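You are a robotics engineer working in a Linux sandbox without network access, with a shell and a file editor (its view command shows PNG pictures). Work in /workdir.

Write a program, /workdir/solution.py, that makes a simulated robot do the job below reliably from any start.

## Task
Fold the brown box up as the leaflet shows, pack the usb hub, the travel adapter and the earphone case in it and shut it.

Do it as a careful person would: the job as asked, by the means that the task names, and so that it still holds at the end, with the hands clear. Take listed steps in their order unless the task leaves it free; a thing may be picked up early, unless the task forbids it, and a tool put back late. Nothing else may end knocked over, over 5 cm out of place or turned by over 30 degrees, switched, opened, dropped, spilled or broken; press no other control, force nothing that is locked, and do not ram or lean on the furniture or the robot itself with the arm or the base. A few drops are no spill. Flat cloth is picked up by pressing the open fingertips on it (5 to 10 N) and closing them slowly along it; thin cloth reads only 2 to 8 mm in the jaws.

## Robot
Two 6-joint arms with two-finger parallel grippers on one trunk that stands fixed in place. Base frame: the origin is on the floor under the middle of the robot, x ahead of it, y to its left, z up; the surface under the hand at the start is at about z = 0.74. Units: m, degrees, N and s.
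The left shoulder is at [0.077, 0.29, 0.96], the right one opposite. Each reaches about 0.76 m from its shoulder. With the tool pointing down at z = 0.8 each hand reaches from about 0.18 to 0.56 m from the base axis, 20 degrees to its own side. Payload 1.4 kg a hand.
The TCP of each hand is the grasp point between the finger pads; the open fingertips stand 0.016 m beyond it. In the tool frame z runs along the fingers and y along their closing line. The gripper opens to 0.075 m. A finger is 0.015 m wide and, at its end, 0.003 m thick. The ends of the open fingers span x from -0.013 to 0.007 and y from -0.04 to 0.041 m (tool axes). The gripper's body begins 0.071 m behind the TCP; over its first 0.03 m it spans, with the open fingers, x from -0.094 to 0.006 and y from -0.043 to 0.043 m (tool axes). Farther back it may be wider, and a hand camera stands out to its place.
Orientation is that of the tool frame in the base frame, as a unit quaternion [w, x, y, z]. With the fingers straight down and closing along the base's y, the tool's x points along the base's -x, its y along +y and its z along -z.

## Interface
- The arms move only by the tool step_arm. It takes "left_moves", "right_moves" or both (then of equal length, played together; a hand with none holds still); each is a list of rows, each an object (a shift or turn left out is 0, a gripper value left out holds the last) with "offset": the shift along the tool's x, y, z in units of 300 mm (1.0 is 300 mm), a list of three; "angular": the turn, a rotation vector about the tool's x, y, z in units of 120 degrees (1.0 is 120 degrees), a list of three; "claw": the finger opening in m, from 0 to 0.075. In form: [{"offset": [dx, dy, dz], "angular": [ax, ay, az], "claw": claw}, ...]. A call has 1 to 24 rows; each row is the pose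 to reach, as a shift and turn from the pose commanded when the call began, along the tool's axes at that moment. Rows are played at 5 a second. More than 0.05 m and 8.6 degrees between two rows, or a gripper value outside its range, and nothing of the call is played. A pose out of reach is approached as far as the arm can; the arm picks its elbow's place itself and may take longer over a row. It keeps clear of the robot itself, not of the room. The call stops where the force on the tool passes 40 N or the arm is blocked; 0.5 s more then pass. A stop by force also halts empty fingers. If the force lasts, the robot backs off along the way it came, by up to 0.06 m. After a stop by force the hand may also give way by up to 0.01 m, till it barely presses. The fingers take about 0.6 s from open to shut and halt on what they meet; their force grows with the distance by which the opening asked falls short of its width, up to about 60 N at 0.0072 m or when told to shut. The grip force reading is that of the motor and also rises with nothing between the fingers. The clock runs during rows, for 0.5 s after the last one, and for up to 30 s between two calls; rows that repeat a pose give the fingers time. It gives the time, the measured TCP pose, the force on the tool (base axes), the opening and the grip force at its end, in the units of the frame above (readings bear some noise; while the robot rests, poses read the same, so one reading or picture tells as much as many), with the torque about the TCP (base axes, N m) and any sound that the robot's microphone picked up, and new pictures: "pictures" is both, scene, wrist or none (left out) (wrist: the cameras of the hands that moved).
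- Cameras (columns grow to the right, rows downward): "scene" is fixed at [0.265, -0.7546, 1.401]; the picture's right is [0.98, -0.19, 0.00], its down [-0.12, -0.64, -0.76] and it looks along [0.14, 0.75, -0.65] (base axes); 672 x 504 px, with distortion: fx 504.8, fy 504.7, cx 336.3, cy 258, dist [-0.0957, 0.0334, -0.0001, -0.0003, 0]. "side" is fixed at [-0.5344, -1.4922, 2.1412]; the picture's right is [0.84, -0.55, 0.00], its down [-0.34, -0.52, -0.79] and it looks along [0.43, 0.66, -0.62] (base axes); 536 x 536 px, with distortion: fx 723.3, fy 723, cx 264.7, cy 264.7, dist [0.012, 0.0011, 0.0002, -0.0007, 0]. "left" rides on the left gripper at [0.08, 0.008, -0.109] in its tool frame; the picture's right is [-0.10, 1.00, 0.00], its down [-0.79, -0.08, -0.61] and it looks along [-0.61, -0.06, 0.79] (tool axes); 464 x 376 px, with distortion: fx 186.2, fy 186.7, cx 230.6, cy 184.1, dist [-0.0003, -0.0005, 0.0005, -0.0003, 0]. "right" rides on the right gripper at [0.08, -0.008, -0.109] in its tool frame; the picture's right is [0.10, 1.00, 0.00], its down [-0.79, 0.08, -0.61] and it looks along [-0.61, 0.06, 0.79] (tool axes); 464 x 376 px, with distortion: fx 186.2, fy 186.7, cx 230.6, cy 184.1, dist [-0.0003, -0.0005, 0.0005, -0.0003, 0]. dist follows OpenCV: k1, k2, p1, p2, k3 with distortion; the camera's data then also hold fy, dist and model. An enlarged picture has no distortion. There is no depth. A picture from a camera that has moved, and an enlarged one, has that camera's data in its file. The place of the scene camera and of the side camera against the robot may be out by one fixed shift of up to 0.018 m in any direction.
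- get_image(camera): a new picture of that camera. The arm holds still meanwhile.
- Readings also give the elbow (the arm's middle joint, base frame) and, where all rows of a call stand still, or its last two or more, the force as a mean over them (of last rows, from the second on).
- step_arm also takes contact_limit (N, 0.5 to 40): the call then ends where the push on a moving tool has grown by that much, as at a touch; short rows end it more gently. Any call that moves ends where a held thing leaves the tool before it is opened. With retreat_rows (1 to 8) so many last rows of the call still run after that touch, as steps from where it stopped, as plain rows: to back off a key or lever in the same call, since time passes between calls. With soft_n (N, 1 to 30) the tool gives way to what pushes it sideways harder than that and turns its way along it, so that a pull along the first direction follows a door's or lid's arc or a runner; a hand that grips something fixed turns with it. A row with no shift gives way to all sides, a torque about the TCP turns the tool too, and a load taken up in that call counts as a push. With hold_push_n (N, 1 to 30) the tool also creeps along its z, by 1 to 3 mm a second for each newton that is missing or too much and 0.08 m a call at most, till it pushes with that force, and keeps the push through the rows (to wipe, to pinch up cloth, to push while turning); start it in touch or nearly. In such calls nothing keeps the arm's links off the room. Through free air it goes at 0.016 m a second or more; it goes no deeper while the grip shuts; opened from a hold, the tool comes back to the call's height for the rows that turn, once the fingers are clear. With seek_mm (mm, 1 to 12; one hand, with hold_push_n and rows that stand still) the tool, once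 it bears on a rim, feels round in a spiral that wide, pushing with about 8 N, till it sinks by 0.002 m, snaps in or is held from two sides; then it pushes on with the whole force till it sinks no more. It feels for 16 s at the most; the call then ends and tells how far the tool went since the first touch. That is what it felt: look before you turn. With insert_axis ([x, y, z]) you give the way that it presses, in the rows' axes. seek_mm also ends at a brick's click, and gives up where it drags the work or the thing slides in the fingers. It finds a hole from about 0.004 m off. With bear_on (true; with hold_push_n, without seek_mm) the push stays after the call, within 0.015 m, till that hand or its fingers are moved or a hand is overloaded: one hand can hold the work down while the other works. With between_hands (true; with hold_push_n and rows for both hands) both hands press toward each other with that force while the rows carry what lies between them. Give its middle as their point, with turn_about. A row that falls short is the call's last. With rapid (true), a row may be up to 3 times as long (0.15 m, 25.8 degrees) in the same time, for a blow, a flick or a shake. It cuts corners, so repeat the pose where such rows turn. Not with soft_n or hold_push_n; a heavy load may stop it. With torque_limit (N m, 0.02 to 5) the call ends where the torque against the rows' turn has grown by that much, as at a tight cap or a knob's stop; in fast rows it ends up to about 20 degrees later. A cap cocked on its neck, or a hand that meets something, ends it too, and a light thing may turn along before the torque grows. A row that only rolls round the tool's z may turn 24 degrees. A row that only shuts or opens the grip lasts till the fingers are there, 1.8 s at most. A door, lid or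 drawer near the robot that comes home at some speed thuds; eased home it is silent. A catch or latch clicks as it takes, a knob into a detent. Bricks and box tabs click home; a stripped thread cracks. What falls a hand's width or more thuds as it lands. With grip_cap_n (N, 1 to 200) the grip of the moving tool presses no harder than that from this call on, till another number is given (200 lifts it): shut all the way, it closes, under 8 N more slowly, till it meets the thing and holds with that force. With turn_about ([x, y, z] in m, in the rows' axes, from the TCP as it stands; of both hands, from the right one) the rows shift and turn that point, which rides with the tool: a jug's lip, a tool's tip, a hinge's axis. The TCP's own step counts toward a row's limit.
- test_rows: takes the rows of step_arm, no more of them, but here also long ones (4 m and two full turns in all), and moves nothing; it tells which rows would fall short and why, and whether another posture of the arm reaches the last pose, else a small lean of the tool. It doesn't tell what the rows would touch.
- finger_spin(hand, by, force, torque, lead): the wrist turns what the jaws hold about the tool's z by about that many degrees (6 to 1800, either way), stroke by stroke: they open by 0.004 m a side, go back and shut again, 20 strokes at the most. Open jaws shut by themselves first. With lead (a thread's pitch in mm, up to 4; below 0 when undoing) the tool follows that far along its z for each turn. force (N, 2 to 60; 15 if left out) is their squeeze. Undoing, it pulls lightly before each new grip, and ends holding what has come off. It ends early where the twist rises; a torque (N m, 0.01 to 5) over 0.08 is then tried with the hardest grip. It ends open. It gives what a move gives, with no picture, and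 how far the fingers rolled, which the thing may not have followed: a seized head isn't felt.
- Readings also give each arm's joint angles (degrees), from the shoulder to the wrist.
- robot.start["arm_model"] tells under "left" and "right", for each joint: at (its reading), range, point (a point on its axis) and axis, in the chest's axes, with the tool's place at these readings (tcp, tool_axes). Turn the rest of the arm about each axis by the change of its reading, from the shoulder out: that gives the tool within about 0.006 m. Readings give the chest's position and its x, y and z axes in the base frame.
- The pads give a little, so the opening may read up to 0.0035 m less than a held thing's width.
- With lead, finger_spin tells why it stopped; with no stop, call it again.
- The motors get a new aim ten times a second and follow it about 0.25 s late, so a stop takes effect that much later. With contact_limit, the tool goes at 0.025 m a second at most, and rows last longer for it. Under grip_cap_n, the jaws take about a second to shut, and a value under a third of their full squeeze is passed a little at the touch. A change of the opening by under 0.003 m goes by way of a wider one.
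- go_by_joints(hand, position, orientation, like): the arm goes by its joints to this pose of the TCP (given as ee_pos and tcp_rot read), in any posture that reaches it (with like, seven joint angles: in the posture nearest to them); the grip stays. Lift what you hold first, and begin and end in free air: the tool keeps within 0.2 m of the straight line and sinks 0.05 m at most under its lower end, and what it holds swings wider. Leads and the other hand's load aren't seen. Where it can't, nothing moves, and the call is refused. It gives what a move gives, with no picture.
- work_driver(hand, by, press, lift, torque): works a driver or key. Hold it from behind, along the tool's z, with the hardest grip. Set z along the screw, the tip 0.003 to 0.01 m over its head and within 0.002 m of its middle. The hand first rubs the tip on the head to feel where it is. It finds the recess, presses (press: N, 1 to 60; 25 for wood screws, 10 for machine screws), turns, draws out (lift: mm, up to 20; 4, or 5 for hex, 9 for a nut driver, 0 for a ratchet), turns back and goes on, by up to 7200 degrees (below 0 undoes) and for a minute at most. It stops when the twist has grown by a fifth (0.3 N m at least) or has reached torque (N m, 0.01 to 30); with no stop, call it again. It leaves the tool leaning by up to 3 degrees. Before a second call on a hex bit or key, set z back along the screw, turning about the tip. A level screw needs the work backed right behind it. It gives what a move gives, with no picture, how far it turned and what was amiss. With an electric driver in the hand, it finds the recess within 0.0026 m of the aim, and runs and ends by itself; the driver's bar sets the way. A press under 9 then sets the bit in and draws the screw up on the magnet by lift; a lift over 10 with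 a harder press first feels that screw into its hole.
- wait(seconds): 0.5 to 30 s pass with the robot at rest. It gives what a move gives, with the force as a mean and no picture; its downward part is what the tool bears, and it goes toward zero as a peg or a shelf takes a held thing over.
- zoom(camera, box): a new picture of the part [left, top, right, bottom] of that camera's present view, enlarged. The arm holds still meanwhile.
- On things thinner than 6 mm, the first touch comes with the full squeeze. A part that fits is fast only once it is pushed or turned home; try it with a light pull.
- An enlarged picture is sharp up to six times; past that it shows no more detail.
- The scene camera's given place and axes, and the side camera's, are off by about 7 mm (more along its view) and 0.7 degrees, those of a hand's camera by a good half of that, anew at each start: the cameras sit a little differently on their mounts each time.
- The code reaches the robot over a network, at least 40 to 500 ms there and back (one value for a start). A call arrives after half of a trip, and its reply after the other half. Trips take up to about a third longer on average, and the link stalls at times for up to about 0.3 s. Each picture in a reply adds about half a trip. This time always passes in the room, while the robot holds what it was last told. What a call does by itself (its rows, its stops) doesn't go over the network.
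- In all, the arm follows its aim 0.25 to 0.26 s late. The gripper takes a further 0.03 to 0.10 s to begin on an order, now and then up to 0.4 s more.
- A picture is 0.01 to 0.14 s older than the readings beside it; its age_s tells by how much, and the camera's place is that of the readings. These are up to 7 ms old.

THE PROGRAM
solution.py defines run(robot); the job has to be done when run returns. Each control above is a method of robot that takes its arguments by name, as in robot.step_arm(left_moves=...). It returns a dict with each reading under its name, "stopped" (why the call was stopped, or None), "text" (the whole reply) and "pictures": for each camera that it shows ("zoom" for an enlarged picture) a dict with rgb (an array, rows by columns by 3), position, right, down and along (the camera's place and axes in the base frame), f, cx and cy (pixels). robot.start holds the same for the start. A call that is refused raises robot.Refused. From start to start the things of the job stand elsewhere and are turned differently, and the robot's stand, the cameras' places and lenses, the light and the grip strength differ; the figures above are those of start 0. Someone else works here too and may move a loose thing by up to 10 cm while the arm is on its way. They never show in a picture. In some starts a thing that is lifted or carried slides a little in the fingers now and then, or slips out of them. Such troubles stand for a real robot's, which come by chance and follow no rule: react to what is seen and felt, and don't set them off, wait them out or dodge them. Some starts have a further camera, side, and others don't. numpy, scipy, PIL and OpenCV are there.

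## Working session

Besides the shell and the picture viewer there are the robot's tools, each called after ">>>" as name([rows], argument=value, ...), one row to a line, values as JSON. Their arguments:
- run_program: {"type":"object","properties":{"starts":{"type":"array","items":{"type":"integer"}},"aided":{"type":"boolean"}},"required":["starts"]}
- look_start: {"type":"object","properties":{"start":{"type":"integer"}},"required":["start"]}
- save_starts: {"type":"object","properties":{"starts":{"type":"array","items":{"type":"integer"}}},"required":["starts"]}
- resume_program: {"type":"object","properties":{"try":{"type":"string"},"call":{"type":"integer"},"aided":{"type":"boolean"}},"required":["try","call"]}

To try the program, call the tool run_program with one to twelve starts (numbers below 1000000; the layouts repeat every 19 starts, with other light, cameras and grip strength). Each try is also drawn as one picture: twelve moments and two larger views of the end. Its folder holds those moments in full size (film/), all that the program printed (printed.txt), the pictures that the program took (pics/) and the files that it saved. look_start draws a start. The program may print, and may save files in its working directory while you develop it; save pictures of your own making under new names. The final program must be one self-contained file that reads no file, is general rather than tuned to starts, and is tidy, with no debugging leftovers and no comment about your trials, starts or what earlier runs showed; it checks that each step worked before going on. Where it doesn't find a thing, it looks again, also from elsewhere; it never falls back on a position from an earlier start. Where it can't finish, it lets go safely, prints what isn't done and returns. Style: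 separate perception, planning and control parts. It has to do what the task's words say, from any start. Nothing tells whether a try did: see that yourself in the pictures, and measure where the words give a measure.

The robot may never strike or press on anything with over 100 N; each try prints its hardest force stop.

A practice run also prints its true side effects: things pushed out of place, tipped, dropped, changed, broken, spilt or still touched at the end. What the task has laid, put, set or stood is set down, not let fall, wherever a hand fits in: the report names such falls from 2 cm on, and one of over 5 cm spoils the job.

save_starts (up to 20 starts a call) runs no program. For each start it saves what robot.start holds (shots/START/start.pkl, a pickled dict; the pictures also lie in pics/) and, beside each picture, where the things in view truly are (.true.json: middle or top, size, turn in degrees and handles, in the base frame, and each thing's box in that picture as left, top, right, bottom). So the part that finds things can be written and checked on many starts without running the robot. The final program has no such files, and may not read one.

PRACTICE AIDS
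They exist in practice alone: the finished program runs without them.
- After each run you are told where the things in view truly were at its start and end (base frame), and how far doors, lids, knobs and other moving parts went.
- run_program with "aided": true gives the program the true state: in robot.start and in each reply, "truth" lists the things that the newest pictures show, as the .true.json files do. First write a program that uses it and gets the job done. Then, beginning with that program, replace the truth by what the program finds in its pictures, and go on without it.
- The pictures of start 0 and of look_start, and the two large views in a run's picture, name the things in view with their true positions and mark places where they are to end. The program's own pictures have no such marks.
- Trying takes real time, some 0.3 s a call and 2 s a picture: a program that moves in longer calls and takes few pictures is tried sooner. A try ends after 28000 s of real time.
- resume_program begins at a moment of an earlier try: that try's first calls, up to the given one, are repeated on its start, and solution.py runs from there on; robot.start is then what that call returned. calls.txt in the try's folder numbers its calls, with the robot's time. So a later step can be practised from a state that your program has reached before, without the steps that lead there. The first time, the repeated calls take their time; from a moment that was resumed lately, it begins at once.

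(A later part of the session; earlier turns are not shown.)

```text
truly, parts that move: brown box lid turns from 90 (shut) to 0 (open) degrees: 0 at the start, -0.5 to 0.1 on the way, -0 at the end; brown box back wall turns from 90 (shut) to 0 (open) degrees: -0 at the start, -0.2 to 0.4 on the way, 0 at the end; brown box right lid wing turns from 90 (shut) to 0 (open) degrees: 0 at the start, 0 to 0.1 on the way, 0.1 at the end; brown box right back ear turns from 90 (shut) to 0 (open) degrees: 0 at the start, -68.7 to 160 on the way, 92.8 at the end; brown box left lid wing turns from 90 (shut) to 0 (open) degrees: 0 at the start, 0 to 0.2 on the way, 0.2 at the end; brown box left back ear turns from 90 (shut) to 0 (open) degrees: 0 at the start, -22.6 to 155.7 on the way, 90.1 at the end; brown box left front ear turns from 90 (shut) to 0 (open) degrees: -0 at the start, -22.6 to 144.2 on the way, 83.6 at the end; brown box wall top turns from 90 (shut) to 0 (open) degrees: -0 at the start, -0 to 14.6 on the way, 2.8 at the end
Not done: lock the front wall, fold the flap, fold the near wing, fold the far wing, raise the back wall, pack the items, shut the lid, take the hands away (the front wall isn't rolled in).

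start 88: the program ran to its end; ended at 1887 s after 808 calls; force stops 0; side effects: none; picture: runs/106_start88/film.png
truly, at the start (base frame, m): brown box middle [0.355, 0.055, 0.741], turned 169.0 degrees; usb hub middle [0.532, 0.189, 0.749], turned 80.0 degrees; brown box inside top [0.355, 0.054, 0.743], turned 169.0 degrees; travel adapter middle [0.547, -0.201, 0.754], turned -66.0 degrees; earphone case middle [0.515, 0.053, 0.754], turned -49.0 degrees; brown box lid middle [0.313, -0.16, 0.741], turned to -0.0 degrees (shut 90.0, open 0.0); brown box wall top middle [0.383, 0.194, 0.741], turned to 0.0 degrees (shut 90.0, open 0.0); brown box inner wall middle [0.388, 0.222, 0.741], turned to 0.0 degrees (shut 90.0, open 0.0); brown box left lid wing middle [0.408, -0.182, 0.741], turned to 0.0 degrees (shut 90.0, open 0.0); brown box front wall middle [0.377, 0.166, 0.741], turned to 0.0 degrees (shut 90.0, open 0.0); brown box right front ear middle [0.272, 0.186, 0.741], turned to 0.0 degrees (shut 90.0, open 0.0); brown box back wall middle [0.334, -0.055, 0.741], turned to -0.0 degrees (shut 90.0, open 0.0); brown box left back ear middle [0.439, -0.075, 0.742], turned to 0.0 degrees (shut 90.0, open 0.0); brown box lid flap middle [0.293, -0.26, 0.741], turned to 0.0 degrees (shut 90.0, open 0.0); brown box right lid wing middle [0.218, -0.144, 0.741], turned to 0.0 degrees (shut 90.0, open 0.0); brown box left front ear middle [0.482, 0.145, 0.742], turned to 0.0 degrees (shut 90.0, open 0.0)
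truly, at the end (base frame, m): brown box middle [0.39, 0.057, 0.741], turned -179.0 degrees; usb hub middle [0.389, 0.02, 0.752], turned 0.0 degrees; brown box inside top [0.39, 0.055, 0.743], turned -179.0 degrees; earphone case middle [0.347, 0.08, 0.755], turned -1.0 degrees; brown box wall top middle [0.389, 0.14, 0.793], turned to 86.3 degrees (shut 90.0, open 0.0); brown box right front ear middle [0.336, 0.139, 0.767], turned to 89.6 degrees (shut 90.0, open 0.0); brown box front wall middle [0.388, 0.143, 0.767], turned to 89.5 degrees (shut 90.0, open 0.0); brown box inner wall middle [0.389, 0.136, 0.768], turned to 92.9 degrees (shut 90.0, open 0.0); brown box lid flap middle [0.389, 0.132, 0.766], turned to 85.6 degrees (shut 90.0, open 0.0); brown box left front ear middle [0.441, 0.141, 0.767], turned to 89.6 degrees (shut 90.0, open 0.0); lattice grid middle [0.362, -0.495, 0.749], turned 0.0 degrees; brown box right side middle [0.308, 0.055, 0.767], turned to 90.1 degrees (shut 90.0, open 0.0); brown box right lid wing middle [0.312, 0.051, 0.77], turned to 88.6 degrees (shut 90.0, open 0.0); brown box lid middle [0.39, 0.05, 0.79], turned to 94.2 degrees (shut 90.0, open 0.0); brown box right back ear middle [0.338, -0.027, 0.767], turned to 90.6 degrees (shut 90.0, open 0.0); brown box back wall middle [0.391, -0.031, 0.767], turned to 87.8 degrees (shut 90.0, open 0.0)
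truly, parts that move: brown box lid turns from 90 (shut) to 0 (open) degrees: -0 at the start, -0.8 to 94.2 on the way, 94.2 at the end; brown box wall top turns from 90 (shut) to 0 (open) degrees: 0 at the start, 0 to 89.1 on the way, 86.3 at the end; brown box inner wall turns from 90 (shut) to 0 (open) degrees: 0 at the start, 0 to 137 on the way, 92.9 at the end; brown box left lid wing turns from 90 (shut) to 0 (open) degrees: 0 at the start, 0 to 153.9 on the way, 89.9 at the end; brown box front wall turns from 90 (shut) to 0 (open) degrees: 0 at the start, -0.5 to 90.6 on the way, 89.5 at the end; brown box right front ear turns from 90 (shut) to 0 (open) degrees: 0 at the start, -68.6 to 146.3 on the way, 89.6 at the end; brown box back wall turns from 90 (shut) to 0 (open) degrees: -0 at the start, -0.1 to 90.5 on the way, 87.8 at the end; brown box left back ear turns from 90 (shut) to 0 (open) degrees: 0 at the start, -18 to 155.7 on the way, 90.5 at the end
The box is folded, packed and shut.

start 89: the program ran to its end; ended at 1541 s after 733 calls; force stops 0; side effects: none; picture: runs/106_start89/film.png
truly, at the start (base frame, m): brown box middle [0.303, 0.101, 0.741], turned -158.0 degrees; usb hub middle [0.482, 0.266, 0.749], turned 13.0 degrees; brown box inside top [0.304, 0.099, 0.743], turned -158.0 degrees; travel adapter middle [0.514, 0.019, 0.754], turned -86.0 degrees; earphone case middle [0.524, -0.258, 0.752], turned 42.0 degrees; brown box left side middle [0.402, 0.141, 0.741], turned to -0.0 degrees (shut 90.0, open 0.0); brown box left front ear middle [0.359, 0.245, 0.741], turned to -0.0 degrees (shut 90.0, open 0.0); brown box right back ear middle [0.246, -0.043, 0.741], turned to 0.0 degrees (shut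 90.0, open 0.0); brown box front wall middle [0.26, 0.204, 0.741], turned to -0.0 degrees (shut 90.0, open 0.0); brown box wall top middle [0.249, 0.231, 0.741], turned to -0.0 degrees (shut 90.0, open 0.0); brown box right lid wing middle [0.298, -0.142, 0.741], turned to 0.0 degrees (shut 90.0, open 0.0); brown box back wall middle [0.345, -0.003, 0.741], turned to -0.0 degrees (shut 90.0, open 0.0); brown box inner wall middle [0.239, 0.258, 0.741], turned to -0.0 degrees (shut 90.0, open 0.0); brown box lid middle [0.386, -0.102, 0.741], turned to 0.0 degrees (shut 90.0, open 0.0); brown box right side middle [0.204, 0.06, 0.741], turned to -0.0 degrees (shut 90.0, open 0.0); brown box left back ear middle [0.444, 0.038, 0.741], turned to 0.0 degrees (shut 90.0, open 0.0)
truly, at the end (base frame, m): brown box middle [0.399, 0.064, 0.741], turned -179.0 degrees; usb hub middle [0.397, 0.028, 0.752], turned 0.0 degrees; brown box inside top [0.399, 0.062, 0.743], turned -179.0 degrees; travel adapter middle [0.43, 0.094, 0.757], turned -89.0 degrees; earphone case middle [0.365, 0.088, 0.755], turned 0.0 degrees; brown box wall top middle [0.398, 0.148, 0.793], turned to 87.6 degrees (shut 90.0, open 0.0); brown box front wall middle [0.398, 0.151, 0.767], turned to 89.4 degrees (shut 90.0, open 0.0); brown box inner wall middle [0.398, 0.144, 0.768], turned to 91.6 degrees (shut 90.0, open 0.0); brown box lid flap middle [0.398, 0.139, 0.765], turned to 85.1 degrees (shut 90.0, open 0.0); brown box left front ear middle [0.45, 0.148, 0.767], turned to 89.6 degrees (shut 90.0, open 0.0); lattice grid middle [0.362, -0.495, 0.749], turned 0.0 degrees; brown box right side middle [0.317, 0.063, 0.767], turned to 89.6 degrees (shut 90.0, open 0.0); brown box right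 lid wing middle [0.322, 0.059, 0.769], turned to 89.3 degrees (shut 90.0, open 0.0); brown box lid middle [0.399, 0.057, 0.789], turned to 94.6 degrees (shut 90.0, open 0.0); brown box right back ear middle [0.347, -0.02, 0.767], turned to 89.6 degrees (shut 90.0, open 0.0); brown box left side middle [0.481, 0.065, 0.767], turned to 89.6 degrees (shut 90.0, open 0.0)
truly, parts that move: brown box left side turns from 90 (shut) to 0 (open) degrees: -0 at the start, -0 to 143.8 on the way, 89.6 at the end; brown box left front ear turns from 90 (shut) to 0 (open) degrees: -0 at the start, -21 to 144.6 on the way, 89.6 at the end; brown box right back ear turns from 90 (shut) to 0 (open) degrees: 0 at the start, -16.8 to 157.5 on the way, 89.6 at the end; brown box front wall turns from 90 (shut) to 0 (open) degrees: -0 at the start, -0.2 to 90.6 on the way, 89.4 at the end; brown box wall top turns from 90 (shut) to 0 (open) degrees: -0 at the start, -0 to 90.2 on the way, 87.6 at the end; brown box right lid wing turns from 90 (shut) to 0 (open) degrees: 0 at the start, 0 to 156.5 on the way, 89.3 at the end; brown box back wall turns from 90 (shut) to 0 (open) degrees: -0 at the start, -0.4 to 90.5 on the way, 87.7 at the end; brown box inner wall turns from 90 (shut) to 0 (open) degrees: -0 at the start, -0.1 to 128.3 on the way, 91.6 at the end
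The box is folded, packed and shut.

start 81: the program ran to its end; ended at 1715 s after 751 calls; force stops 2, the hardest at 40 N; side effects: none; picture: runs/106_start81/film.png
truly, at the start (base frame, m): brown box middle [0.342, -0.063, 0.741], turned -152.0 degrees; usb hub middle [0.523, 0.181, 0.749], turned -92.0 degrees; brown box inside top [0.342, -0.064, 0.743], turned -152.0 degrees; travel adapter middle [0.542, 0.03, 0.754], turned -122.0 degrees; earphone case middle [0.532, -0.227, 0.755], turned -67.0 degrees; brown box right back ear middle [0.299, -0.211, 0.742], turned to 0.0 degrees (shut 90.0, open 0.0); brown box back wall middle [0.394, -0.162, 0.741], turned to -0.0 degrees (shut 90.0, open 0.0); brown box right lid wing middle [0.361, -0.304, 0.741], turned to 0.0 degrees (shut 90.0, open 0.0); brown box lid middle [0.444, -0.256, 0.741], turned to 0.0 degrees (shut 90.0, open 0.0); brown box right side middle [0.247, -0.113, 0.742], turned to -0.0 degrees (shut 90.0, open 0.0); brown box inner wall middle [0.262, 0.087, 0.741], turned to 0.0 degrees (shut 90.0, open 0.0); brown box wall top middle [0.275, 0.062, 0.741], turned to -0.0 degrees (shut 90.0, open 0.0); brown box front wall middle [0.289, 0.037, 0.741], turned to -0.0 degrees (shut 90.0, open 0.0); brown box left front ear middle [0.383, 0.087, 0.741], turned to 0.0 degrees (shut 90.0, open 0.0); brown box left back ear middle [0.488, -0.111, 0.741], turned to 0.0 degrees (shut 90.0, open 0.0); brown box left lid wing middle [0.531, -0.214, 0.741], turned to -0.0 degrees (shut 90.0, open 0.0)
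truly, at the end (base frame, m): brown box middle [0.386, 0.066, 0.741], turned 176.0 degrees; usb hub middle [0.379, 0.027, 0.752], turned 176.0 degrees; brown box inside top [0.386, 0.064, 0.743], turned 176.0 degrees; earphone case middle [0.358, 0.087, 0.755], turned 175.0 degrees; brown box wall top middle [0.392, 0.149, 0.793], turned to 87.2 degrees (shut 90.0, open 0.0); brown box right front ear middle [0.339, 0.152, 0.767], turned to 89.6 degrees (shut 90.0, open 0.0); brown box front wall middle [0.392, 0.152, 0.767], turned to 89.4 degrees (shut 90.0, open 0.0); brown box inner wall middle [0.391, 0.145, 0.768], turned to 92.0 degrees (shut 90.0, open 0.0); brown box lid flap middle [0.391, 0.141, 0.767], turned to 85.9 degrees (shut 90.0, open 0.0); brown box left front ear middle [0.444, 0.145, 0.767], turned to 89.6 degrees (shut 90.0, open 0.0); lattice grid middle [0.362, -0.495, 0.749], turned 0.0 degrees; brown box right side middle [0.304, 0.071, 0.767], turned to 89.7 degrees (shut 90.0, open 0.0); brown box right lid wing middle [0.308, 0.067, 0.77], turned to 88.1 degrees (shut 90.0, open 0.0); brown box lid middle [0.385, 0.059, 0.79], turned to 93.9 degrees (shut 90.0, open 0.0); brown box left lid wing middle [0.463, 0.056, 0.77], turned to 88.1 degrees (shut 90.0, open 0.0); brown box left side middle [0.467, 0.06, 0.767], turned to 89.7 degrees (shut 90.0, open 0.0)
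truly, parts that move: brown box right back ear turns from 90 (shut) to 0 (open) degrees: 0 at the start, -64.6 to 163.3 on the way, 91.4 at the end; brown box back wall turns from 90 (shut) to 0 (open) degrees: -0 at the start, -0.1 to 90.6 on the way, 87.8 at the end; brown box right lid wing turns from 90 (shut) to 0 (open) degrees: 0 at the start, 0 to 150.9 on the way, 88.1 at the end; brown box lid turns from 90 (shut) to 0 (open) degrees: 0 at the start, -1.3 to 94.1 on the way, 93.9 at the end; brown box right side turns from 90 (shut) to 0 (open) degrees: -0 at the start, -0 to 156.7 on the way, 89.7 at the end; brown box inner wall turns from 90 (shut) to 0 (open) degrees: 0 at the start, 0 to 136.7 on the way, 92 at the end; brown box wall top turns from 90 (shut) to 0 (open) degrees: -0 at the start, -0 to 89.5 on the way, 87.2 at the end; brown box front wall turns from 90 (shut) to 0 (open) degrees: -0 at the start, -0.2 to 90.6 on the way, 89.4 at the end
The box is folded, packed and shut.

start 90: the program ran to its end; ended at 1758 s after 762 calls; force stops 0; side effects: none; picture: runs/106_start90/film.png
truly, at the start (base frame, m): brown box middle [0.381, 0.022, 0.742], turned -162.0 degrees; usb hub middle [0.549, -0.068, 0.752], turned 108.0 degrees; brown box inside top [0.381, 0.02, 0.743], turned -162.0 degrees; travel adapter middle [0.558, -0.278, 0.756], turned -99.0 degrees; earphone case middle [0.489, -0.25, 0.755], turned 83.0 degrees; brown box right lid wing middle [0.359, -0.22, 0.741], turned to 0.0 degrees (shut 90.0, open 0.0); brown box lid flap middle [0.483, -0.283, 0.741], turned to -0.0 degrees (shut 90.0, open 0.0); brown box lid middle [0.45, -0.186, 0.741], turned to -0.0 degrees (shut 90.0, open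 0.0); brown box right front ear middle [0.244, 0.095, 0.742], turned to -0.0 degrees (shut 90.0, open 0.0); brown box right side middle [0.279, -0.012, 0.742], turned to -0.0 degrees (shut 90.0, open 0.0); brown box right back ear middle [0.315, -0.118, 0.741], turned to 0.0 degrees (shut 90.0, open 0.0); brown box front wall middle [0.345, 0.128, 0.742], turned to -0.0 degrees (shut 90.0, open 0.0); brown box wall top middle [0.336, 0.156, 0.742], turned to -0.0 degrees (shut 90.0, open 0.0); brown box inner wall middle [0.327, 0.183, 0.742], turned to -0.0 degrees (shut 90.0, open 0.0); brown box back wall middle [0.416, -0.085, 0.741], turned to -0.0 degrees (shut 90.0, open 0.0); brown box left lid wing middle [0.543, -0.159, 0.741], turned to 0.0 degrees (shut 90.0, open 0.0)
truly, at the end (base frame, m): brown box middle [0.395, 0.023, 0.741], turned 178.0 degrees; usb hub middle [0.394, -0.013, 0.752], turned 177.0 degrees; brown box inside top [0.395, 0.022, 0.743], turned 178.0 degrees; travel adapter middle [0.427, 0.054, 0.757], turned -92.0 degrees; earphone case middle [0.361, 0.047, 0.755], turned -2.0 degrees; brown box wall top middle [0.398, 0.107, 0.793], turned to 87.2 degrees (shut 90.0, open 0.0); brown box right front ear middle [0.346, 0.109, 0.767], turned to 89.6 degrees (shut 90.0, open 0.0); brown box front wall middle [0.399, 0.11, 0.767], turned to 89.4 degrees (shut 90.0, open 0.0); brown box inner wall middle [0.398, 0.103, 0.768], turned to 92.0 degrees (shut 90.0, open 0.0); brown box lid flap middle [0.398, 0.099, 0.766], turned to 85.7 degrees (shut 90.0, open 0.0); brown box right back ear middle [0.339, -0.058, 0.767], turned to 90.1 degrees (shut 90.0, open 0.0); brown box back wall middle [0.392, -0.064, 0.767], turned to 87.9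 degrees (shut 90.0, open 0.0); lattice grid middle [0.362, -0.545, 0.749], turned 0.0 degrees; brown box right side middle [0.314, 0.027, 0.767], turned to 89.6 degrees (shut 90.0, open 0.0); brown box right lid wing middle [0.318, 0.022, 0.77], turned to 89.1 degrees (shut 90.0, open 0.0); brown box left back ear middle [0.445, -0.062, 0.767], turned to 89.8 degrees (shut 90.0, open 0.0)
truly, parts that move: brown box right lid wing turns from 90 (shut) to 0 (open) degrees: 0 at the start, 0 to 157.4 on the way, 89.1 at the end; brown box lid flap turns from 90 (shut) to 0 (open) degrees: -0 at the start, -0 to 113.1 on the way, 85.7 at the end; brown box lid turns from 90 (shut) to 0 (open) degrees: -0 at the start, -3.1 to 94.2 on the way, 94.1 at the end; brown box right front ear turns from 90 (shut) to 0 (open) degrees: -0 at the start, -25.3 to 149.5 on the way, 89.6 at the end; brown box right side turns from 90 (shut) to 0 (open) degrees: -0 at the start, -0 to 145.4 on the way, 89.6 at the end; brown box right back ear turns from 90 (shut) to 0 (open) degrees: 0 at the start, -25.3 to 158 on the way, 90.1 at the end; brown box front wall turns from 90 (shut) to 0 (open) degrees: -0 at the start, -0.3 to 90.6 on the way, 89.4 at the end; brown box wall top turns from 90 (shut) to 0 (open) degrees: -0 at the start, -0 to 89.5 on the way, 87.2 at the end
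The box is folded, packed and shut.

start 93: the program ran to its end; ended at 1664 s after 710 calls; force stops 1, the hardest at 40 N; side effects: none; picture: runs/106_start93/film.png
truly, at the start (base frame, m): brown box middle [0.361, 0.14, 0.742], turned 166.0 degrees; usb hub middle [0.538, 0.159, 0.751], turned 18.0 degrees; brown box inside top [0.361, 0.138, 0.743], turned 166.0 degrees; travel adapter middle [0.543, 0.066, 0.754], turned -134.0 degrees; earphone case middle [0.53, -0.146, 0.752], turned -69.0 degrees; brown box lid middle [0.308, -0.073, 0.742], turned to 0.0 degrees (shut 90.0, open 0.0); brown box front wall middle [0.389, 0.249, 0.742], turned to 0.0 degrees (shut 90.0, open 0.0); brown box left lid wing middle [0.401, -0.099, 0.742], turned to -0.0 degrees (shut 90.0, open 0.0); brown box right side middle [0.257, 0.166, 0.742], turned to 0.0 degrees (shut 90.0, open 0.0); brown box lid flap middle [0.283, -0.172, 0.741], turned to 0.0 degrees (shut 90.0, open 0.0); brown box wall top middle [0.396, 0.277, 0.742], turned to -0.0 degrees (shut 90.0, open 0.0); brown box right front ear middle [0.285, 0.275, 0.741], turned to 0.0 degrees (shut 90.0, open 0.0); brown box right lid wing middle [0.214, -0.052, 0.741], turned to 0.0 degrees (shut 90.0, open 0.0); brown box back wall middle [0.334, 0.031, 0.742], turned to -0.0 degrees (shut 90.0, open 0.0); brown box inner wall middle [0.403, 0.305, 0.742], turned to -0.0 degrees (shut 90.0, open 0.0); brown box left side middle [0.465, 0.114, 0.741], turned to -0.0 degrees (shut 90.0, open 0.0)
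truly, at the end (base frame, m): brown box middle [0.383, 0.062, 0.741], turned -179.0 degrees; usb hub middle [0.381, 0.025, 0.752], turned 1.0 degrees; brown box inside top [0.383, 0.06, 0.743], turned -179.0 degrees; travel adapter middle [0.412, 0.089, 0.757], turned -90.0 degrees; earphone case middle [0.346, 0.087, 0.755], turned 1.0 degrees; lattice grid middle [0.362, -0.395, 0.749], turned 0.0 degrees; brown box wall top middle [0.381, 0.145, 0.793], turned to 86.1 degrees (shut 90.0, open 0.0); brown box right front ear middle [0.329, 0.144, 0.767], turned to 89.6 degrees (shut 90.0, open 0.0); brown box front wall middle [0.381, 0.149, 0.767], turned to 89.5 degrees (shut 90.0, open 0.0); brown box inner wall middle [0.381, 0.142, 0.768], turned to 93.1 degrees (shut 90.0, open 0.0); brown box lid flap middle [0.381, 0.137, 0.765], turned to 85.1 degrees (shut 90.0, open 0.0); brown box right side middle [0.301, 0.06, 0.767], turned to 90.1 degrees (shut 90.0, open 0.0); brown box right lid wing middle [0.306, 0.056, 0.769], turned to 89.1 degrees (shut 90.0, open 0.0); brown box lid middle [0.383, 0.055, 0.789], turned to 94.6 degrees (shut 90.0, open 0.0); brown box right back ear middle [0.332, -0.023, 0.767], turned to 89.5 degrees (shut 90.0, open 0.0); brown box back wall middle [0.385, -0.026, 0.767], turned to 87.7 degrees (shut 90.0, open 0.0)
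truly, parts that move: brown box lid turns from 90 (shut) to 0 (open) degrees: 0 at the start, -0.8 to 94.7 on the way, 94.6 at the end; brown box front wall turns from 90 (shut) to 0 (open) degrees: 0 at the start, -0.3 to 90.6 on the way, 89.5 at the end; brown box left lid wing turns from 90 (shut) to 0 (open) degrees: -0 at the start, -0 to 148 on the way, 88 at the end; brown box right side turns from 90 (shut) to 0 (open) degrees: 0 at the start, 0 to 151.9 on the way, 90.1 at the end; brown box lid flap turns from 90 (shut) to 0 (open) degrees: 0 at the start, 0 to 104.5 on the way, 85.1 at the end; brown box wall top turns from 90 (shut) to 0 (open) degrees: -0 at the start, -0 to 88.3 on the way, 86.1 at the end; brown box right front ear turns from 90 (shut) to 0 (open) degrees: 0 at the start, -48.3 to 148.5 on the way, 89.6 at the end; brown box right lid wing turns from 90 (shut) to 0 (open) degrees: 0 at the start, 0 to 158.9 on the way, 89.1 at the end
The box is folded, packed and shut.

start 105: the program ran to its end; ended at 2526 s after 1115 calls; force stops 0; side effects: none; picture: runs/106_start105/film.png
truly, at the start (base frame, m): brown box middle [0.4, 0.048, 0.741], turned -162.0 degrees; usb hub middle [0.598, 0.205, 0.749], turned 95.0 degrees; brown box inside top [0.401, 0.046, 0.743], turned -162.0 degrees; travel adapter middle [0.577, 0.111, 0.754], turned 100.0 degrees; earphone case middle [0.59, -0.058, 0.754], turned -165.0 degrees; brown box right back ear middle [0.333, -0.091, 0.741], turned to 0.0 degrees (shut 90.0, open 0.0); brown box right lid wing middle [0.376, -0.193, 0.741], turned to 0.0 degrees (shut 90.0, open 0.0); brown box right front ear middle [0.264, 0.122, 0.741], turned to -0.0 degrees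 (shut 90.0, open 0.0); brown box front wall middle [0.366, 0.155, 0.742], turned to -0.0 degrees (shut 90.0, open 0.0); brown box wall top middle [0.357, 0.182, 0.742], turned to -0.0 degrees (shut 90.0, open 0.0); brown box inner wall middle [0.349, 0.21, 0.742], turned to -0.0 degrees (shut 90.0, open 0.0); brown box back wall middle [0.435, -0.059, 0.741], turned to -0.0 degrees (shut 90.0, open 0.0); brown box right side middle [0.298, 0.015, 0.741], turned to 0.0 degrees (shut 90.0, open 0.0); brown box lid middle [0.467, -0.161, 0.741], turned to 0.0 degrees (shut 90.0, open 0.0); brown box left front ear middle [0.468, 0.188, 0.741], turned to 0.0 degrees (shut 90.0, open 0.0); brown box lid flap middle [0.499, -0.258, 0.741], turned to 0.0 degrees (shut 90.0, open 0.0)
truly, at the end (base frame, m): brown box middle [0.372, -0.044, 0.741], turned 178.0 degrees; usb hub middle [0.341, -0.063, 0.752], turned 171.0 degrees; brown box inside top [0.372, -0.046, 0.743], turned 178.0 degrees; travel adapter middle [0.427, -0.019, 0.757], turned 84.0 degrees; earphone case middle [0.354, -0.008, 0.755], turned 174.0 degrees; lattice grid middle [0.412, -0.395, 0.749], turned 0.0 degrees; brown box right back ear middle [0.316, -0.126, 0.767], turned to 89.3 degrees (shut 90.0, open 0.0); brown box back wall middle [0.369, -0.132, 0.767], turned to 86.5 degrees (shut 90.0, open 0.0); brown box left back ear middle [0.423, -0.13, 0.767], turned to 89.3 degrees (shut 90.0, open 0.0); brown box lid middle [0.372, -0.054, 0.809], turned to 81.5 degrees (shut 90.0, open 0.0); brown box right lid wing middle [0.294, -0.044, 0.791], turned to 87.5 degrees (shut 90.0, open 0.0); brown box right side middle [0.29, -0.041, 0.767], turned to 89.0 degrees (shut 90.0, open 0.0);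 brown box wall top middle [0.375, 0.039, 0.793], turned to 85.3 degrees (shut 90.0, open 0.0); brown box lid flap middle [0.375, 0.029, 0.806], turned to 92.0 degrees (shut 90.0, open 0.0); brown box right front ear middle [0.323, 0.041, 0.768], turned to 89.6 degrees (shut 90.0, open 0.0); brown box left lid wing middle [0.45, -0.049, 0.791], turned to 87.5 degrees (shut 90.0, open 0.0)
truly, parts that move: brown box right back ear turns from 90 (shut) to 0 (open) degrees: 0 at the start, -22 to 155.2 on the way, 89.3 at the end; brown box right lid wing turns from 90 (shut) to 0 (open) degrees: 0 at the start, 0 to 154.4 on the way, 87.5 at the end; brown box right front ear turns from 90 (shut) to 0 (open) degrees: -0 at the start, -22 to 147.6 on the way, 89.6 at the end; brown box front wall turns from 90 (shut) to 0 (open) degrees: -0 at the start, -0.2 to 90.6 on the way, 89.4 at the end; brown box wall top turns from 90 (shut) to 0 (open) degrees: -0 at the start, -0.1 to 88.8 on the way, 85.3 at the end; brown box inner wall turns from 90 (shut) to 0 (open) degrees: -0 at the start, -0 to 137.3 on the way, 93.9 at the end; brown box back wall turns from 90 (shut) to 0 (open) degrees: -0 at the start, -0.3 to 90.5 on the way, 86.5 at the end; brown box right side turns from 90 (shut) to 0 (open) degrees: 0 at the start, 0 to 144.2 on the way, 89 at the end
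Not done: shut the lid, take the hands away (the lid doesn't stay shut).
```

```bash
cd /workdir; wc -l src/*.py; ls runs/106_start82 runs/106_start82/film | head -40; cat runs/106_start82/printed.txt | tail -30; cat runs/106_start105/printed.txt | tail
```

```text
   225 src/a_geo.py
   148 src/b_things.py
     3 src/build.py
   451 src/c_see.py
   352 src/d_plan.py
   179 src/e_arms.py
   222 src/f_work.py
   290 src/g_fold.py
   172 src/h_job.py
  2042 total
runs/106_start82:
calls.txt
film
film.png
pics
printed.txt
solution.py

runs/106_start82/film:
00_0s.png
01_45s.png
02_96s.png
03_140s.png
04_197s.png
05_283s.png
06_444s.png
07_616s.png
08_765s.png
09_898s.png
10_1108s.png
11_1245s.png
Not done: lock the front wall, fold the flap, fold the near wing, fold the far wing, raise the back wall, pack the items, shut the lid, take the hands away (the front wall isn't rolled in).
Not done: shut the lid, take the hands away (the lid doesn't stay shut).
```

```bash
cd /workdir; cat src/g_fold.py
```

```text
class Folder(Worker):
    """The single folds."""

    def bite(self, hand, crease, R, behind, down, inward):
        """One finger pins the card behind the crease; the other takes the flat panel's edge and levers it up.

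        Gives how far behind the crease the finger was, and whether the edge stayed in the jaws."""
        arms, c = self.arms, crease
        wide = min(75, c.length + behind + 7)
        flat, roll, span, held = -np.degrees(3 / wide), 32, None, False

        def jaws(angle, width, z=2):
            return self.pose(np.r_[(c.point - behind * c.out)[:2], z] + c.along(angle) * width / 2, c.turn(angle) @ R)

        def load(angle, width, force, outer=0.0, pull=0.0):
            lever = c.along(angle) * width / 2
            return self.push(-UP * force * (1 - outer) - c.out * pull, -lever) + self.push(-UP * force * outer, lever)
        arms.follow({hand: jaws(flat, wide, 14)}, claw={hand: wide * MM}, grip_cap_n=200)
        try:
            arms.follow({hand: [jaws(flat, wide, 3), (jaws(flat, wide), load(0, wide, 5, 0.5)),
                                (jaws(flat, wide), load(0, wide, down, 0.25))]}, 0.004)
            arms.follow({hand: [(jaws(flat, wide - 8), load(0, wide, down, 0.25, inward))]},
                        claw={hand: (c.length - 14) * MM}, rest=6, grip_cap_n=13)
            span = arms.width(hand) / MM
            arms.follow({hand: [(jaws(a, span - a / 12), load(a, span, down, -0.06, inward))
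                                for a in np.linspace(2, roll, 7)]}, turn=2.6, rest=0, carrying=True)
            held = arms.width(hand) > (c.length - 5) * MM and arms.reply[hand + "_gripper_force"] > 2
            if held:
                arms.wait(2)
            arms.follow({hand: [(jaws(roll, span), load(roll, span, down)), (jaws(roll, wide), load(roll, wide, down / 2))]},
                        0.008, 5, claw={hand: wide * MM})
        except Trouble as trouble:
            held = None if "force" in str(trouble) else False
        arms.follow({hand: [jaws(flat if span is None else roll, wide), jaws(flat, wide, 24)]}, 0.008, claw={hand: wide * MM})
        arms.follow({hand: jaws(flat, wide, 60)}, 0.03, rest=2)
        return span and span - c.length, held

    def prise(self, hand, crease, R, least, inward=3, view=None):
        """Bite at a flat panel till its edge stands off the table by this angle, as seen from the view or from above."""
        behind, down, home, wide = 13, 22, self.box.state[:3].copy(), min(75, crease.length + 20)
        above = np.r_[(crease.point + crease.out * (wide / 2 - 13))[:2], 60], R, wide * MM
        self.stand_by(OTHER[hand])
        for _ in range(9):
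            if self.box.doubt(crease.name) > 4:
                self.look_from(hand, *(view or above))
            if self.box.angle(crease.name) >= least:
                return
            if np.abs((self.box.state[:3] - home) / (0.014, 0.02, 6)).max() > 1:
                self.place_box(home)
                self.stand_by(OTHER[hand])
            if self.arms.aim(hand).gap(self.pose(*above[:2]))[0] > 0.02 or self.arms.width(hand) < 0.04:
                self.look_from(hand, *above)
            was, held = self.bite(hand, crease, R, behind, down, inward)
            self.box.expect(crease.name, max(self.box.angle(crease.name), 18 if held else 8), 9)
            if held is None:
                down = max(17, down - 2)
            elif not held and was is not None and was > -8:
                behind = np.clip(behind + np.clip(8.5 - was, -2.5, 2.5), 7, 17)
        raise Trouble("the %s doesn't come off the table" % crease.name)

    def sweep(self, hand, crease, R, top, anchor):
        """The outer finger of the open jaws carries a raised panel over to this angle. Gives the angle that it felt.

        It pushes toward the anchor where the card is held, so that the card doesn't swing round that."""
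        arms, c, gap, radius, start = self.arms, crease, 45, crease.length - 13, self.box.angle(crease.name)
        inward = -R[:, 1] * np.sign(R[:, 1] @ c.out) * gap / 2
        slant = np.clip((anchor - c.point) @ c.axis / 140, -0.45, 0.45) * c.axis

        def at(point, force):
            return self.pose(point + inward, R), self.push(force - slant * (force @ c.out), -inward)

        def edge(angle):
            return np.maximum(c.point + c.along(angle) * c.length - c.face(angle) * 1.5 - UP * 15, (-1e3, -1e3, 0))

        def onto(angle):
            return c.point + c.along(angle) * radius - c.face(angle) * np.interp(angle, (90, 180), (1.5, 3.5))
        first = start if start > 33 else 0
        self.travel({hand: at(edge(first) + c.out * 10 + UP * 8, 0 * UP)[0]}, gap * MM)
        self.box.expect(c.name, sprung(top), 25)
        if first:
            arms.follow({hand: at(edge(first) + c.out * 6, 0 * UP)[0]}, 0.006)
        else:
            arms.follow({hand: [at(edge(0) + c.out * 9, 0 * UP), at(edge(0) + c.out * 7, -UP), at(edge(0), -UP - c.out),
                                at(edge(0), -UP - c.out * 5)]}, 0.004)
        if first < 70:
            arms.follow({hand: [at(edge(a), c.face(a) * c.moment(a - first) / c.length
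                                   - c.along(a) * np.interp(a, (45, 75), (3 if first else 4, 0)))
                                for a in np.arange(max(first, 16), 77, 5)]}, 0.008, rest=0)
        angle, bias = max(90, first + 15), np.zeros(3)
        for _ in range(12):
            force = c.face(angle) * c.moment(angle) / radius * np.clip((angle - first) / 45, 0, 1)
            arms.follow({hand: [at(onto(angle), force + bias)]}, 0.005)
            miss = self.finger(hand, c.out) - onto(angle)
            felt = angle + np.degrees(np.arctan2(miss @ c.face(angle), radius + miss @ c.along(angle)))
            if felt > top - 2 or top <= 90:
                break
            bias += c.face(angle) * (angle == top) - 0.13 * (miss - c.axis * (miss @ c.axis))
            bias *= min(1, 8 / np.linalg.norm(bias))
            angle = min(top, max(angle, felt + 16))
        arms.wait(4 if top > 90 else 1)
        arms.follow({hand: [at(onto(angle), force * 0.7)]
                     + [at(onto(a) + c.out * 2, 0 * UP) for a in np.linspace(angle - 20, 0.5 * angle, 5)]}, 0.012)
        return felt

    def fold(self, hand, crease, R, least, top, holder, measure, staged=False):
        """Fold a panel past its place, at first to the angle top, till it stays at least at this angle.

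        If staged, it is only stood up at first, and measured anew."""
        highest = top + 11
        for _ in range(6):
            before = self.box.angle(crease.name)
            self.look_from(hand, (*crease.point[:2], 75), R, 0.045)
            self.hold(OTHER[hand], *holder, 21, 2 * crease.out)
            felt = self.sweep(hand, crease, R, 90 if staged and before < 33 else top, vec(*holder[0]))
            self.box.either(({crease.name: max(sprung(felt) - 2, before)}, 6), ({crease.name: before}, 10),
                            ({crease.name: (sprung(felt) + before) / 2}, 10))
            measure()
            angle = self.box.angle(crease.name)
            if angle >= least:
                return
            if angle < before + 5 < 38:
                break
            if angle > least - 14:
                top = min(highest, felt + (least + 2.5 - angle) / KEPT)
        raise Trouble("the %s doesn't stay up" % crease.name)

    def clamp(self, hand, k):
        """Pinch a side from above and hold it upright."""
        angle = self.box.angle(END[k] + " side")
        R = ry(k * (90 - angle)) @ rx(-38 * SIDE[hand]) @ rz(-90 * SIDE[hand]) @ DOWN
        pose = self.pose((k * (81.5 + 30 * np.cos(np.radians(angle))), 48 * SIDE[hand], 33), R)
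        self.travel({hand: pose}, 0.034)
        self.arms.settle(hand)
        self.arms.grip(hand, 0.0, rows=6, grip_cap_n=25)
        if self.arms.width(hand) < 0.0008:
            raise Trouble("the jaws missed the side")
        self.arms.follow({hand: [(pose, self.push(-10 * UP))]})

    def swing_ear(self, hand, k, name, top):
        """The shut fingers push an ear of an upright side round, into the box."""
        end, start = SIDE[hand], min(self.box.angle(name), 30) - 7
        c = Crease(name, (k * 81.5, end * 83.3, 13), (0, end, 0), 58, 46, (-k, 0, 0))

        def way(angle, off):
            R = (ry(-k * np.interp(angle, (60, 130), (0, 5))) @ rx(-end * np.interp(angle, (60, 130), (15, 27)))
                 @ rz(60 * end) @ DOWN)
            n = c.face(angle)
            return self.pose(c.point + c.along(angle) * 42 - n * (off + 6.5 * abs(n @ R[:, 0]) + 2 * abs(n @ R[:, 1])), R)
        self.travel({hand: way(start - 8, 13.5).shifted(0.06 * UP)})
        self.look(hand)
        self.arms.follow({hand: way(start - 8, 13.5)})
        self.box.either(({name: sprung(top)}, 6), ({name: start + 7}, 20))
        self.arms.follow({hand: [(way(a, 1.5), self.push(c.face(a) * c.moment(a) / 42))
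                                 for a in np.linspace(start, top, 12)]}, 0.012)
        self.arms.wait(4)
        self.arms.follow({hand: [way(a, 13.5) for a in np.linspace(top, 85, 5)]}, 0.012)

    def wall_finger(self, y, z, lean, gap=0, force=(0, 0), heel=0):
        """The left hand with its inner finger at this place of the front wall's section, its heel lowered by an angle."""
        R = ry(heel) @ rx(-lean) @ DOWN
        half = R[:, 1] * gap / 2
        return self.pose(vec(ROLL_X, y, z) + half, R), self.push((0, *force), -half)

    def roll_wall(self):
        """Raise the front wall from its end and turn the inner wall over the ears, into the opening jaws."""
        arms, at, bias = self.arms, self.wall_finger, np.zeros(2)
        angles = vec(*map(self.box.angle, FRONT_FLAT[0]))
        y, z = wall_point(*angles)
        flat = angles[0] < 20 and angles.sum() < 50
        self.travel({"left": at(y + 17, z + 12, 30, 0 if flat else 48)[0]}, 0.0 if flat else 0.048)
        self.box.either(FRONT_SPRUNG, FRONT_SLIPPED, FRONT_FLAT, FRONT_LOCKED)
        if flat:
            arms.follow({"left": [at(y + 13, z, 30), at(y + 6, z, 30)]}, 0.005)
            arms.settle("left", 0.0015, 1)
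            arms.follow({"left": [at(y, z, 30, 0, (-1, 0)), at(y - 2, z + 1, 30, 0, (-3, 0))]
                         + [at(*p, 30, 0, (f, 0)) for *p, f in [(184, 16, -2.5), (180, 27, -2), (171, 43, -1.6),
                                                                (159, 57, -1.3), (146, 68, -1.2)] if p[1] > z + 5]}, 0.006)
            over = [(134, 75, 12), (122, 79, 24), (110, 81, 36), (97, 80, 48), (80, 76, 48), (66, 68, 48)]
        else:
            arms.follow({"left": [at(y + 8, z + 2, 30, 48), at(y, z, 30, 48, (-1, 0))]}, 0.006)
            over = [(*wall_point(*angles + (vec(76, 30, 74) - angles) * t), 48) for t in (0.2, 0.4, 0.6, 0.8)]
        for y, z, lean, gap, force, heel in [(y, z, 29, gap, (-1.3, -0.5), 0) for y, z, gap in over] + [
                (58, 57, 22, 48, (-1.5, -1.5), 0), (56, 51, 18, 47, (-1, -2), 5), (56, 45, 14, 45, (-1, -2.5), 11),
                (60, 36, 9, 40, (-1, -3), 18), (67, 28, 3, 30, (-1, -3), HEEL)]:
            arms.follow({"left": [at(y, z, lean, gap, bias + force, heel)]}, 0.004, 3, claw={"left": gap * MM})
            miss = self.finger("left", (0, -1, 0))[1:] - (y, z)
            bias = vec(np.clip(bias[0] - 0.15 * miss[0], -5, 5), np.clip(bias[1] - 0.3 * miss[1], -4, 2))

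    def pinch_wall(self):
        """Squeeze the front wall and the inner wall together."""
        arms, at = self.arms, self.wall_finger
        arms.follow({"left": [at(72, 25, 0, 22, (0, -3), HEEL)]}, 0.006, claw={"left": 0.02}, rest=2)
        arms.follow({"left": [at(78, 24, 0, 10, (0, -4), HEEL)]}, 0.006, claw={"left": 0.0}, grip_cap_n=200, rest=10)
        if not 0.005 < arms.width("left") < 0.014:
            raise Trouble("the front wall isn't rolled in")

    def click_wall(self):
        """With the jaws loose round the rolled wall, the heel of the hand presses its tabs home.

        If no click is heard, a light pull tries them: a wall that isn't fast then springs open."""
        arms = self.arms
        x, y, _ = self.finger("left")

        def jaws(z, down=0, out=0):
            return self.pose((x, y + out, z), ry(HEEL) @ DOWN), self.push(-down * UP, (120, 0, 38))
        for gap, once_fast in ((9.5, 9.5), (10.5, 10.5), (8.5, 11.8)):
            arms.grip("left", (once_fast if arms.clicks >= 2 else gap) * MM, rows=6)
            for force in (10, 18, 0.95 * arms.firmest("left")):
                arms.follow({"left": jaws(15, force)}, 0.004, rest=3)
            arms.follow({"left": jaws(15, 8)})
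        self.box.either(*[FRONT_LOCKED] if arms.clicks >= 2 else [FRONT_SPRUNG, FRONT_LOCKED])
        arms.follow({"left": jaws(15, 2)})
        arms.grip("left", 0.03)
        if arms.clicks < 2:
            arms.follow({"left": [jaws(34), jaws(34, out=17), jaws(34)]}, 0.005)
        arms.follow({"left": [jaws(34), jaws(75)]}, 0.015, slack=0.03, rest=2)

    def raise_back(self):
        """Pull the lid up by its near wing, so that the back wall's crease yields and the lid's doesn't."""
        arms, x = self.arms, -77.2 - 31 * np.cos(np.radians(self.box.angle("near wing")))

        def turned(angle):
            return rx(np.interp(angle, (20, 70), (12, -1))) @ rz(90) @ DOWN

        def at(angle, pull):
            point = lid_point(angle, angle * 0.1, 133, 29, x - angle / 25)
            out = unit(point - (x, -86.5, 0))
            return (self.pose(point, turned(angle)),
                    self.push(out * pull + vec(0, out[2], -out[1]) * crease_moment(167, angle) / 170))
        start = self.box.angle("back wall"), self.box.angle("lid")
        self.look_from("right", lid_point(*start, 133, 75, x), turned(start[0]), 0.026)
        self.hold("left", (-20, 5, 3), rx(-43) @ rz(-90) @ DOWN, 14)
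        arms.follow({"right": self.pose(lid_point(*start, 133, 29, x), turned(start[0]))})
        arms.grip("right", 0.0, rows=6, grip_cap_n=12)
        if arms.width("right") < 0.0008:
            raise Trouble("the jaws missed the wing")
        self.box.either(LID_RAISED, ({"back wall": 8, "lid": 0}, 8))
        arms.follow({"right": [at(a, 2.5) for a in np.linspace(start[0] + 10, 83, 7)]}, 0.015, slack=0.025, carrying=True)
        arms.wait(3)
        arms.follow({"right": [at(a, 1) for a in (65, 45)]}, 0.015, slack=0.025)
        arms.grip("right", 0.02, grip_cap_n=200)
        tip = arms.aim("right")
        arms.follow({"right": tip.shifted(-0.05 * tip.R[:, 2] + 0.02 * self.box.frame.R[:, 1])})

    def close_lid(self):
        """The right hand brings the lid over from behind; the left one holds the box, then tucks the flap in."""
        arms, steep, mild = self.arms, rx(-57) @ DOWN, rx(-24) @ DOWN

        def left(pull):
            return self.pose((0, 83, 52), steep), self.push((0, -pull, -16))

        def right(wall, lid, along, more=0.0, forward=0.0):
            a = np.radians(wall + lid)
            force = vec(0, np.sin(a), np.cos(a)) * (max(crease_moment(155, lid), 64) / along + more)
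            return (self.pose(lid_point(wall, lid, along), rx(np.interp(lid, (0, 60), (50, 30))) @ DOWN),
                    self.push(force + (0, forward, 0)))

        def tuck(y, force):
            return self.pose((0, y, 63), mild), self.push((0, *force))

        def lid_angle():
            _, y, z = self.finger("right")
            return 90 - np.degrees(np.arctan2(z - 52.4, y + 86.5))
        self.look_from("left", (0, 100, 95), rx(-40) @ DOWN)
        self.hold("left", (0, 83, 53), steep, 16)
        behind = rx(50) @ DOWN
        self.travel({"right": self.pose((0, -345, 150), behind)})
        arms.follow({"right": self.pose((0, -320, 40), behind)}, 0.03)
        self.box.either(LID_SPRUNG, LID_AJAR, LID_SHUT)
        arms.follow({"right": [(self.pose((0, -200, 36), behind), self.push((0, 1, 0))), right(50, 0, 40)],
                     "left": [left(2)]}, 0.012)
        arms.follow({"right": [right(65, 0, 40), right(80, 5, 40), right(88, 12, 40)], "left": [left(3)]}, 0.008)
        arms.follow({"right": [right(89, a, 40, 0, 0.5) for a in (30, 45, 55)], "left": [left(2)]}, 0.004)
        arms.follow({"right": [right(89, 60, 60, 0, 1), right(89, 64, 85, 0, 1.5), right(89, 64, 80)]}, 0.005)
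        arms.follow({"left": [self.pose(p, steep) for p in ((0, 83, 54), (0, 90, 62), (0, 125, 64))]
                     + [self.pose((0, 125, 63), mild)]}, 0.012)
        arms.follow({"right": [right(89, 73, 80)]}, 0.004)
        arms.follow({"left": [tuck(102, (0, 0)), tuck(86, (-2, 0))],
                     "right": [right(89, 73, 80), right(89, 72, 80, 0.5, 1)]}, 0.005)
        arms.follow({"left": [tuck(72, (-3.5, 0))], "right": [right(88, 71, 80, 1, 1.5)]}, 0.004)
        for more in (3, 5, 7):
            arms.follow({"right": [right(88, 82, 80, more, 1.5)], "left": [tuck(72, (-3.5, 1))]}, 0.004, rest=3)
            if lid_angle() > 79.5:
                break
        arms.follow({"left": [self.pose((0, 100, 68), mild)], "right": [right(89, 84, 80, 3, 0.5)]}, 0.008)
        for more in (3, 6, 9):
            arms.follow({"right": [right(89, 90, 80, more)]}, 0.004, rest=4)
            if lid_angle() > 88.5:
                break
        arms.follow({h: [arms.aim(h), arms.aim(h).shifted(0.008 * UP), arms.aim(h).shifted(0.07 * UP)] for h in HANDS})
```

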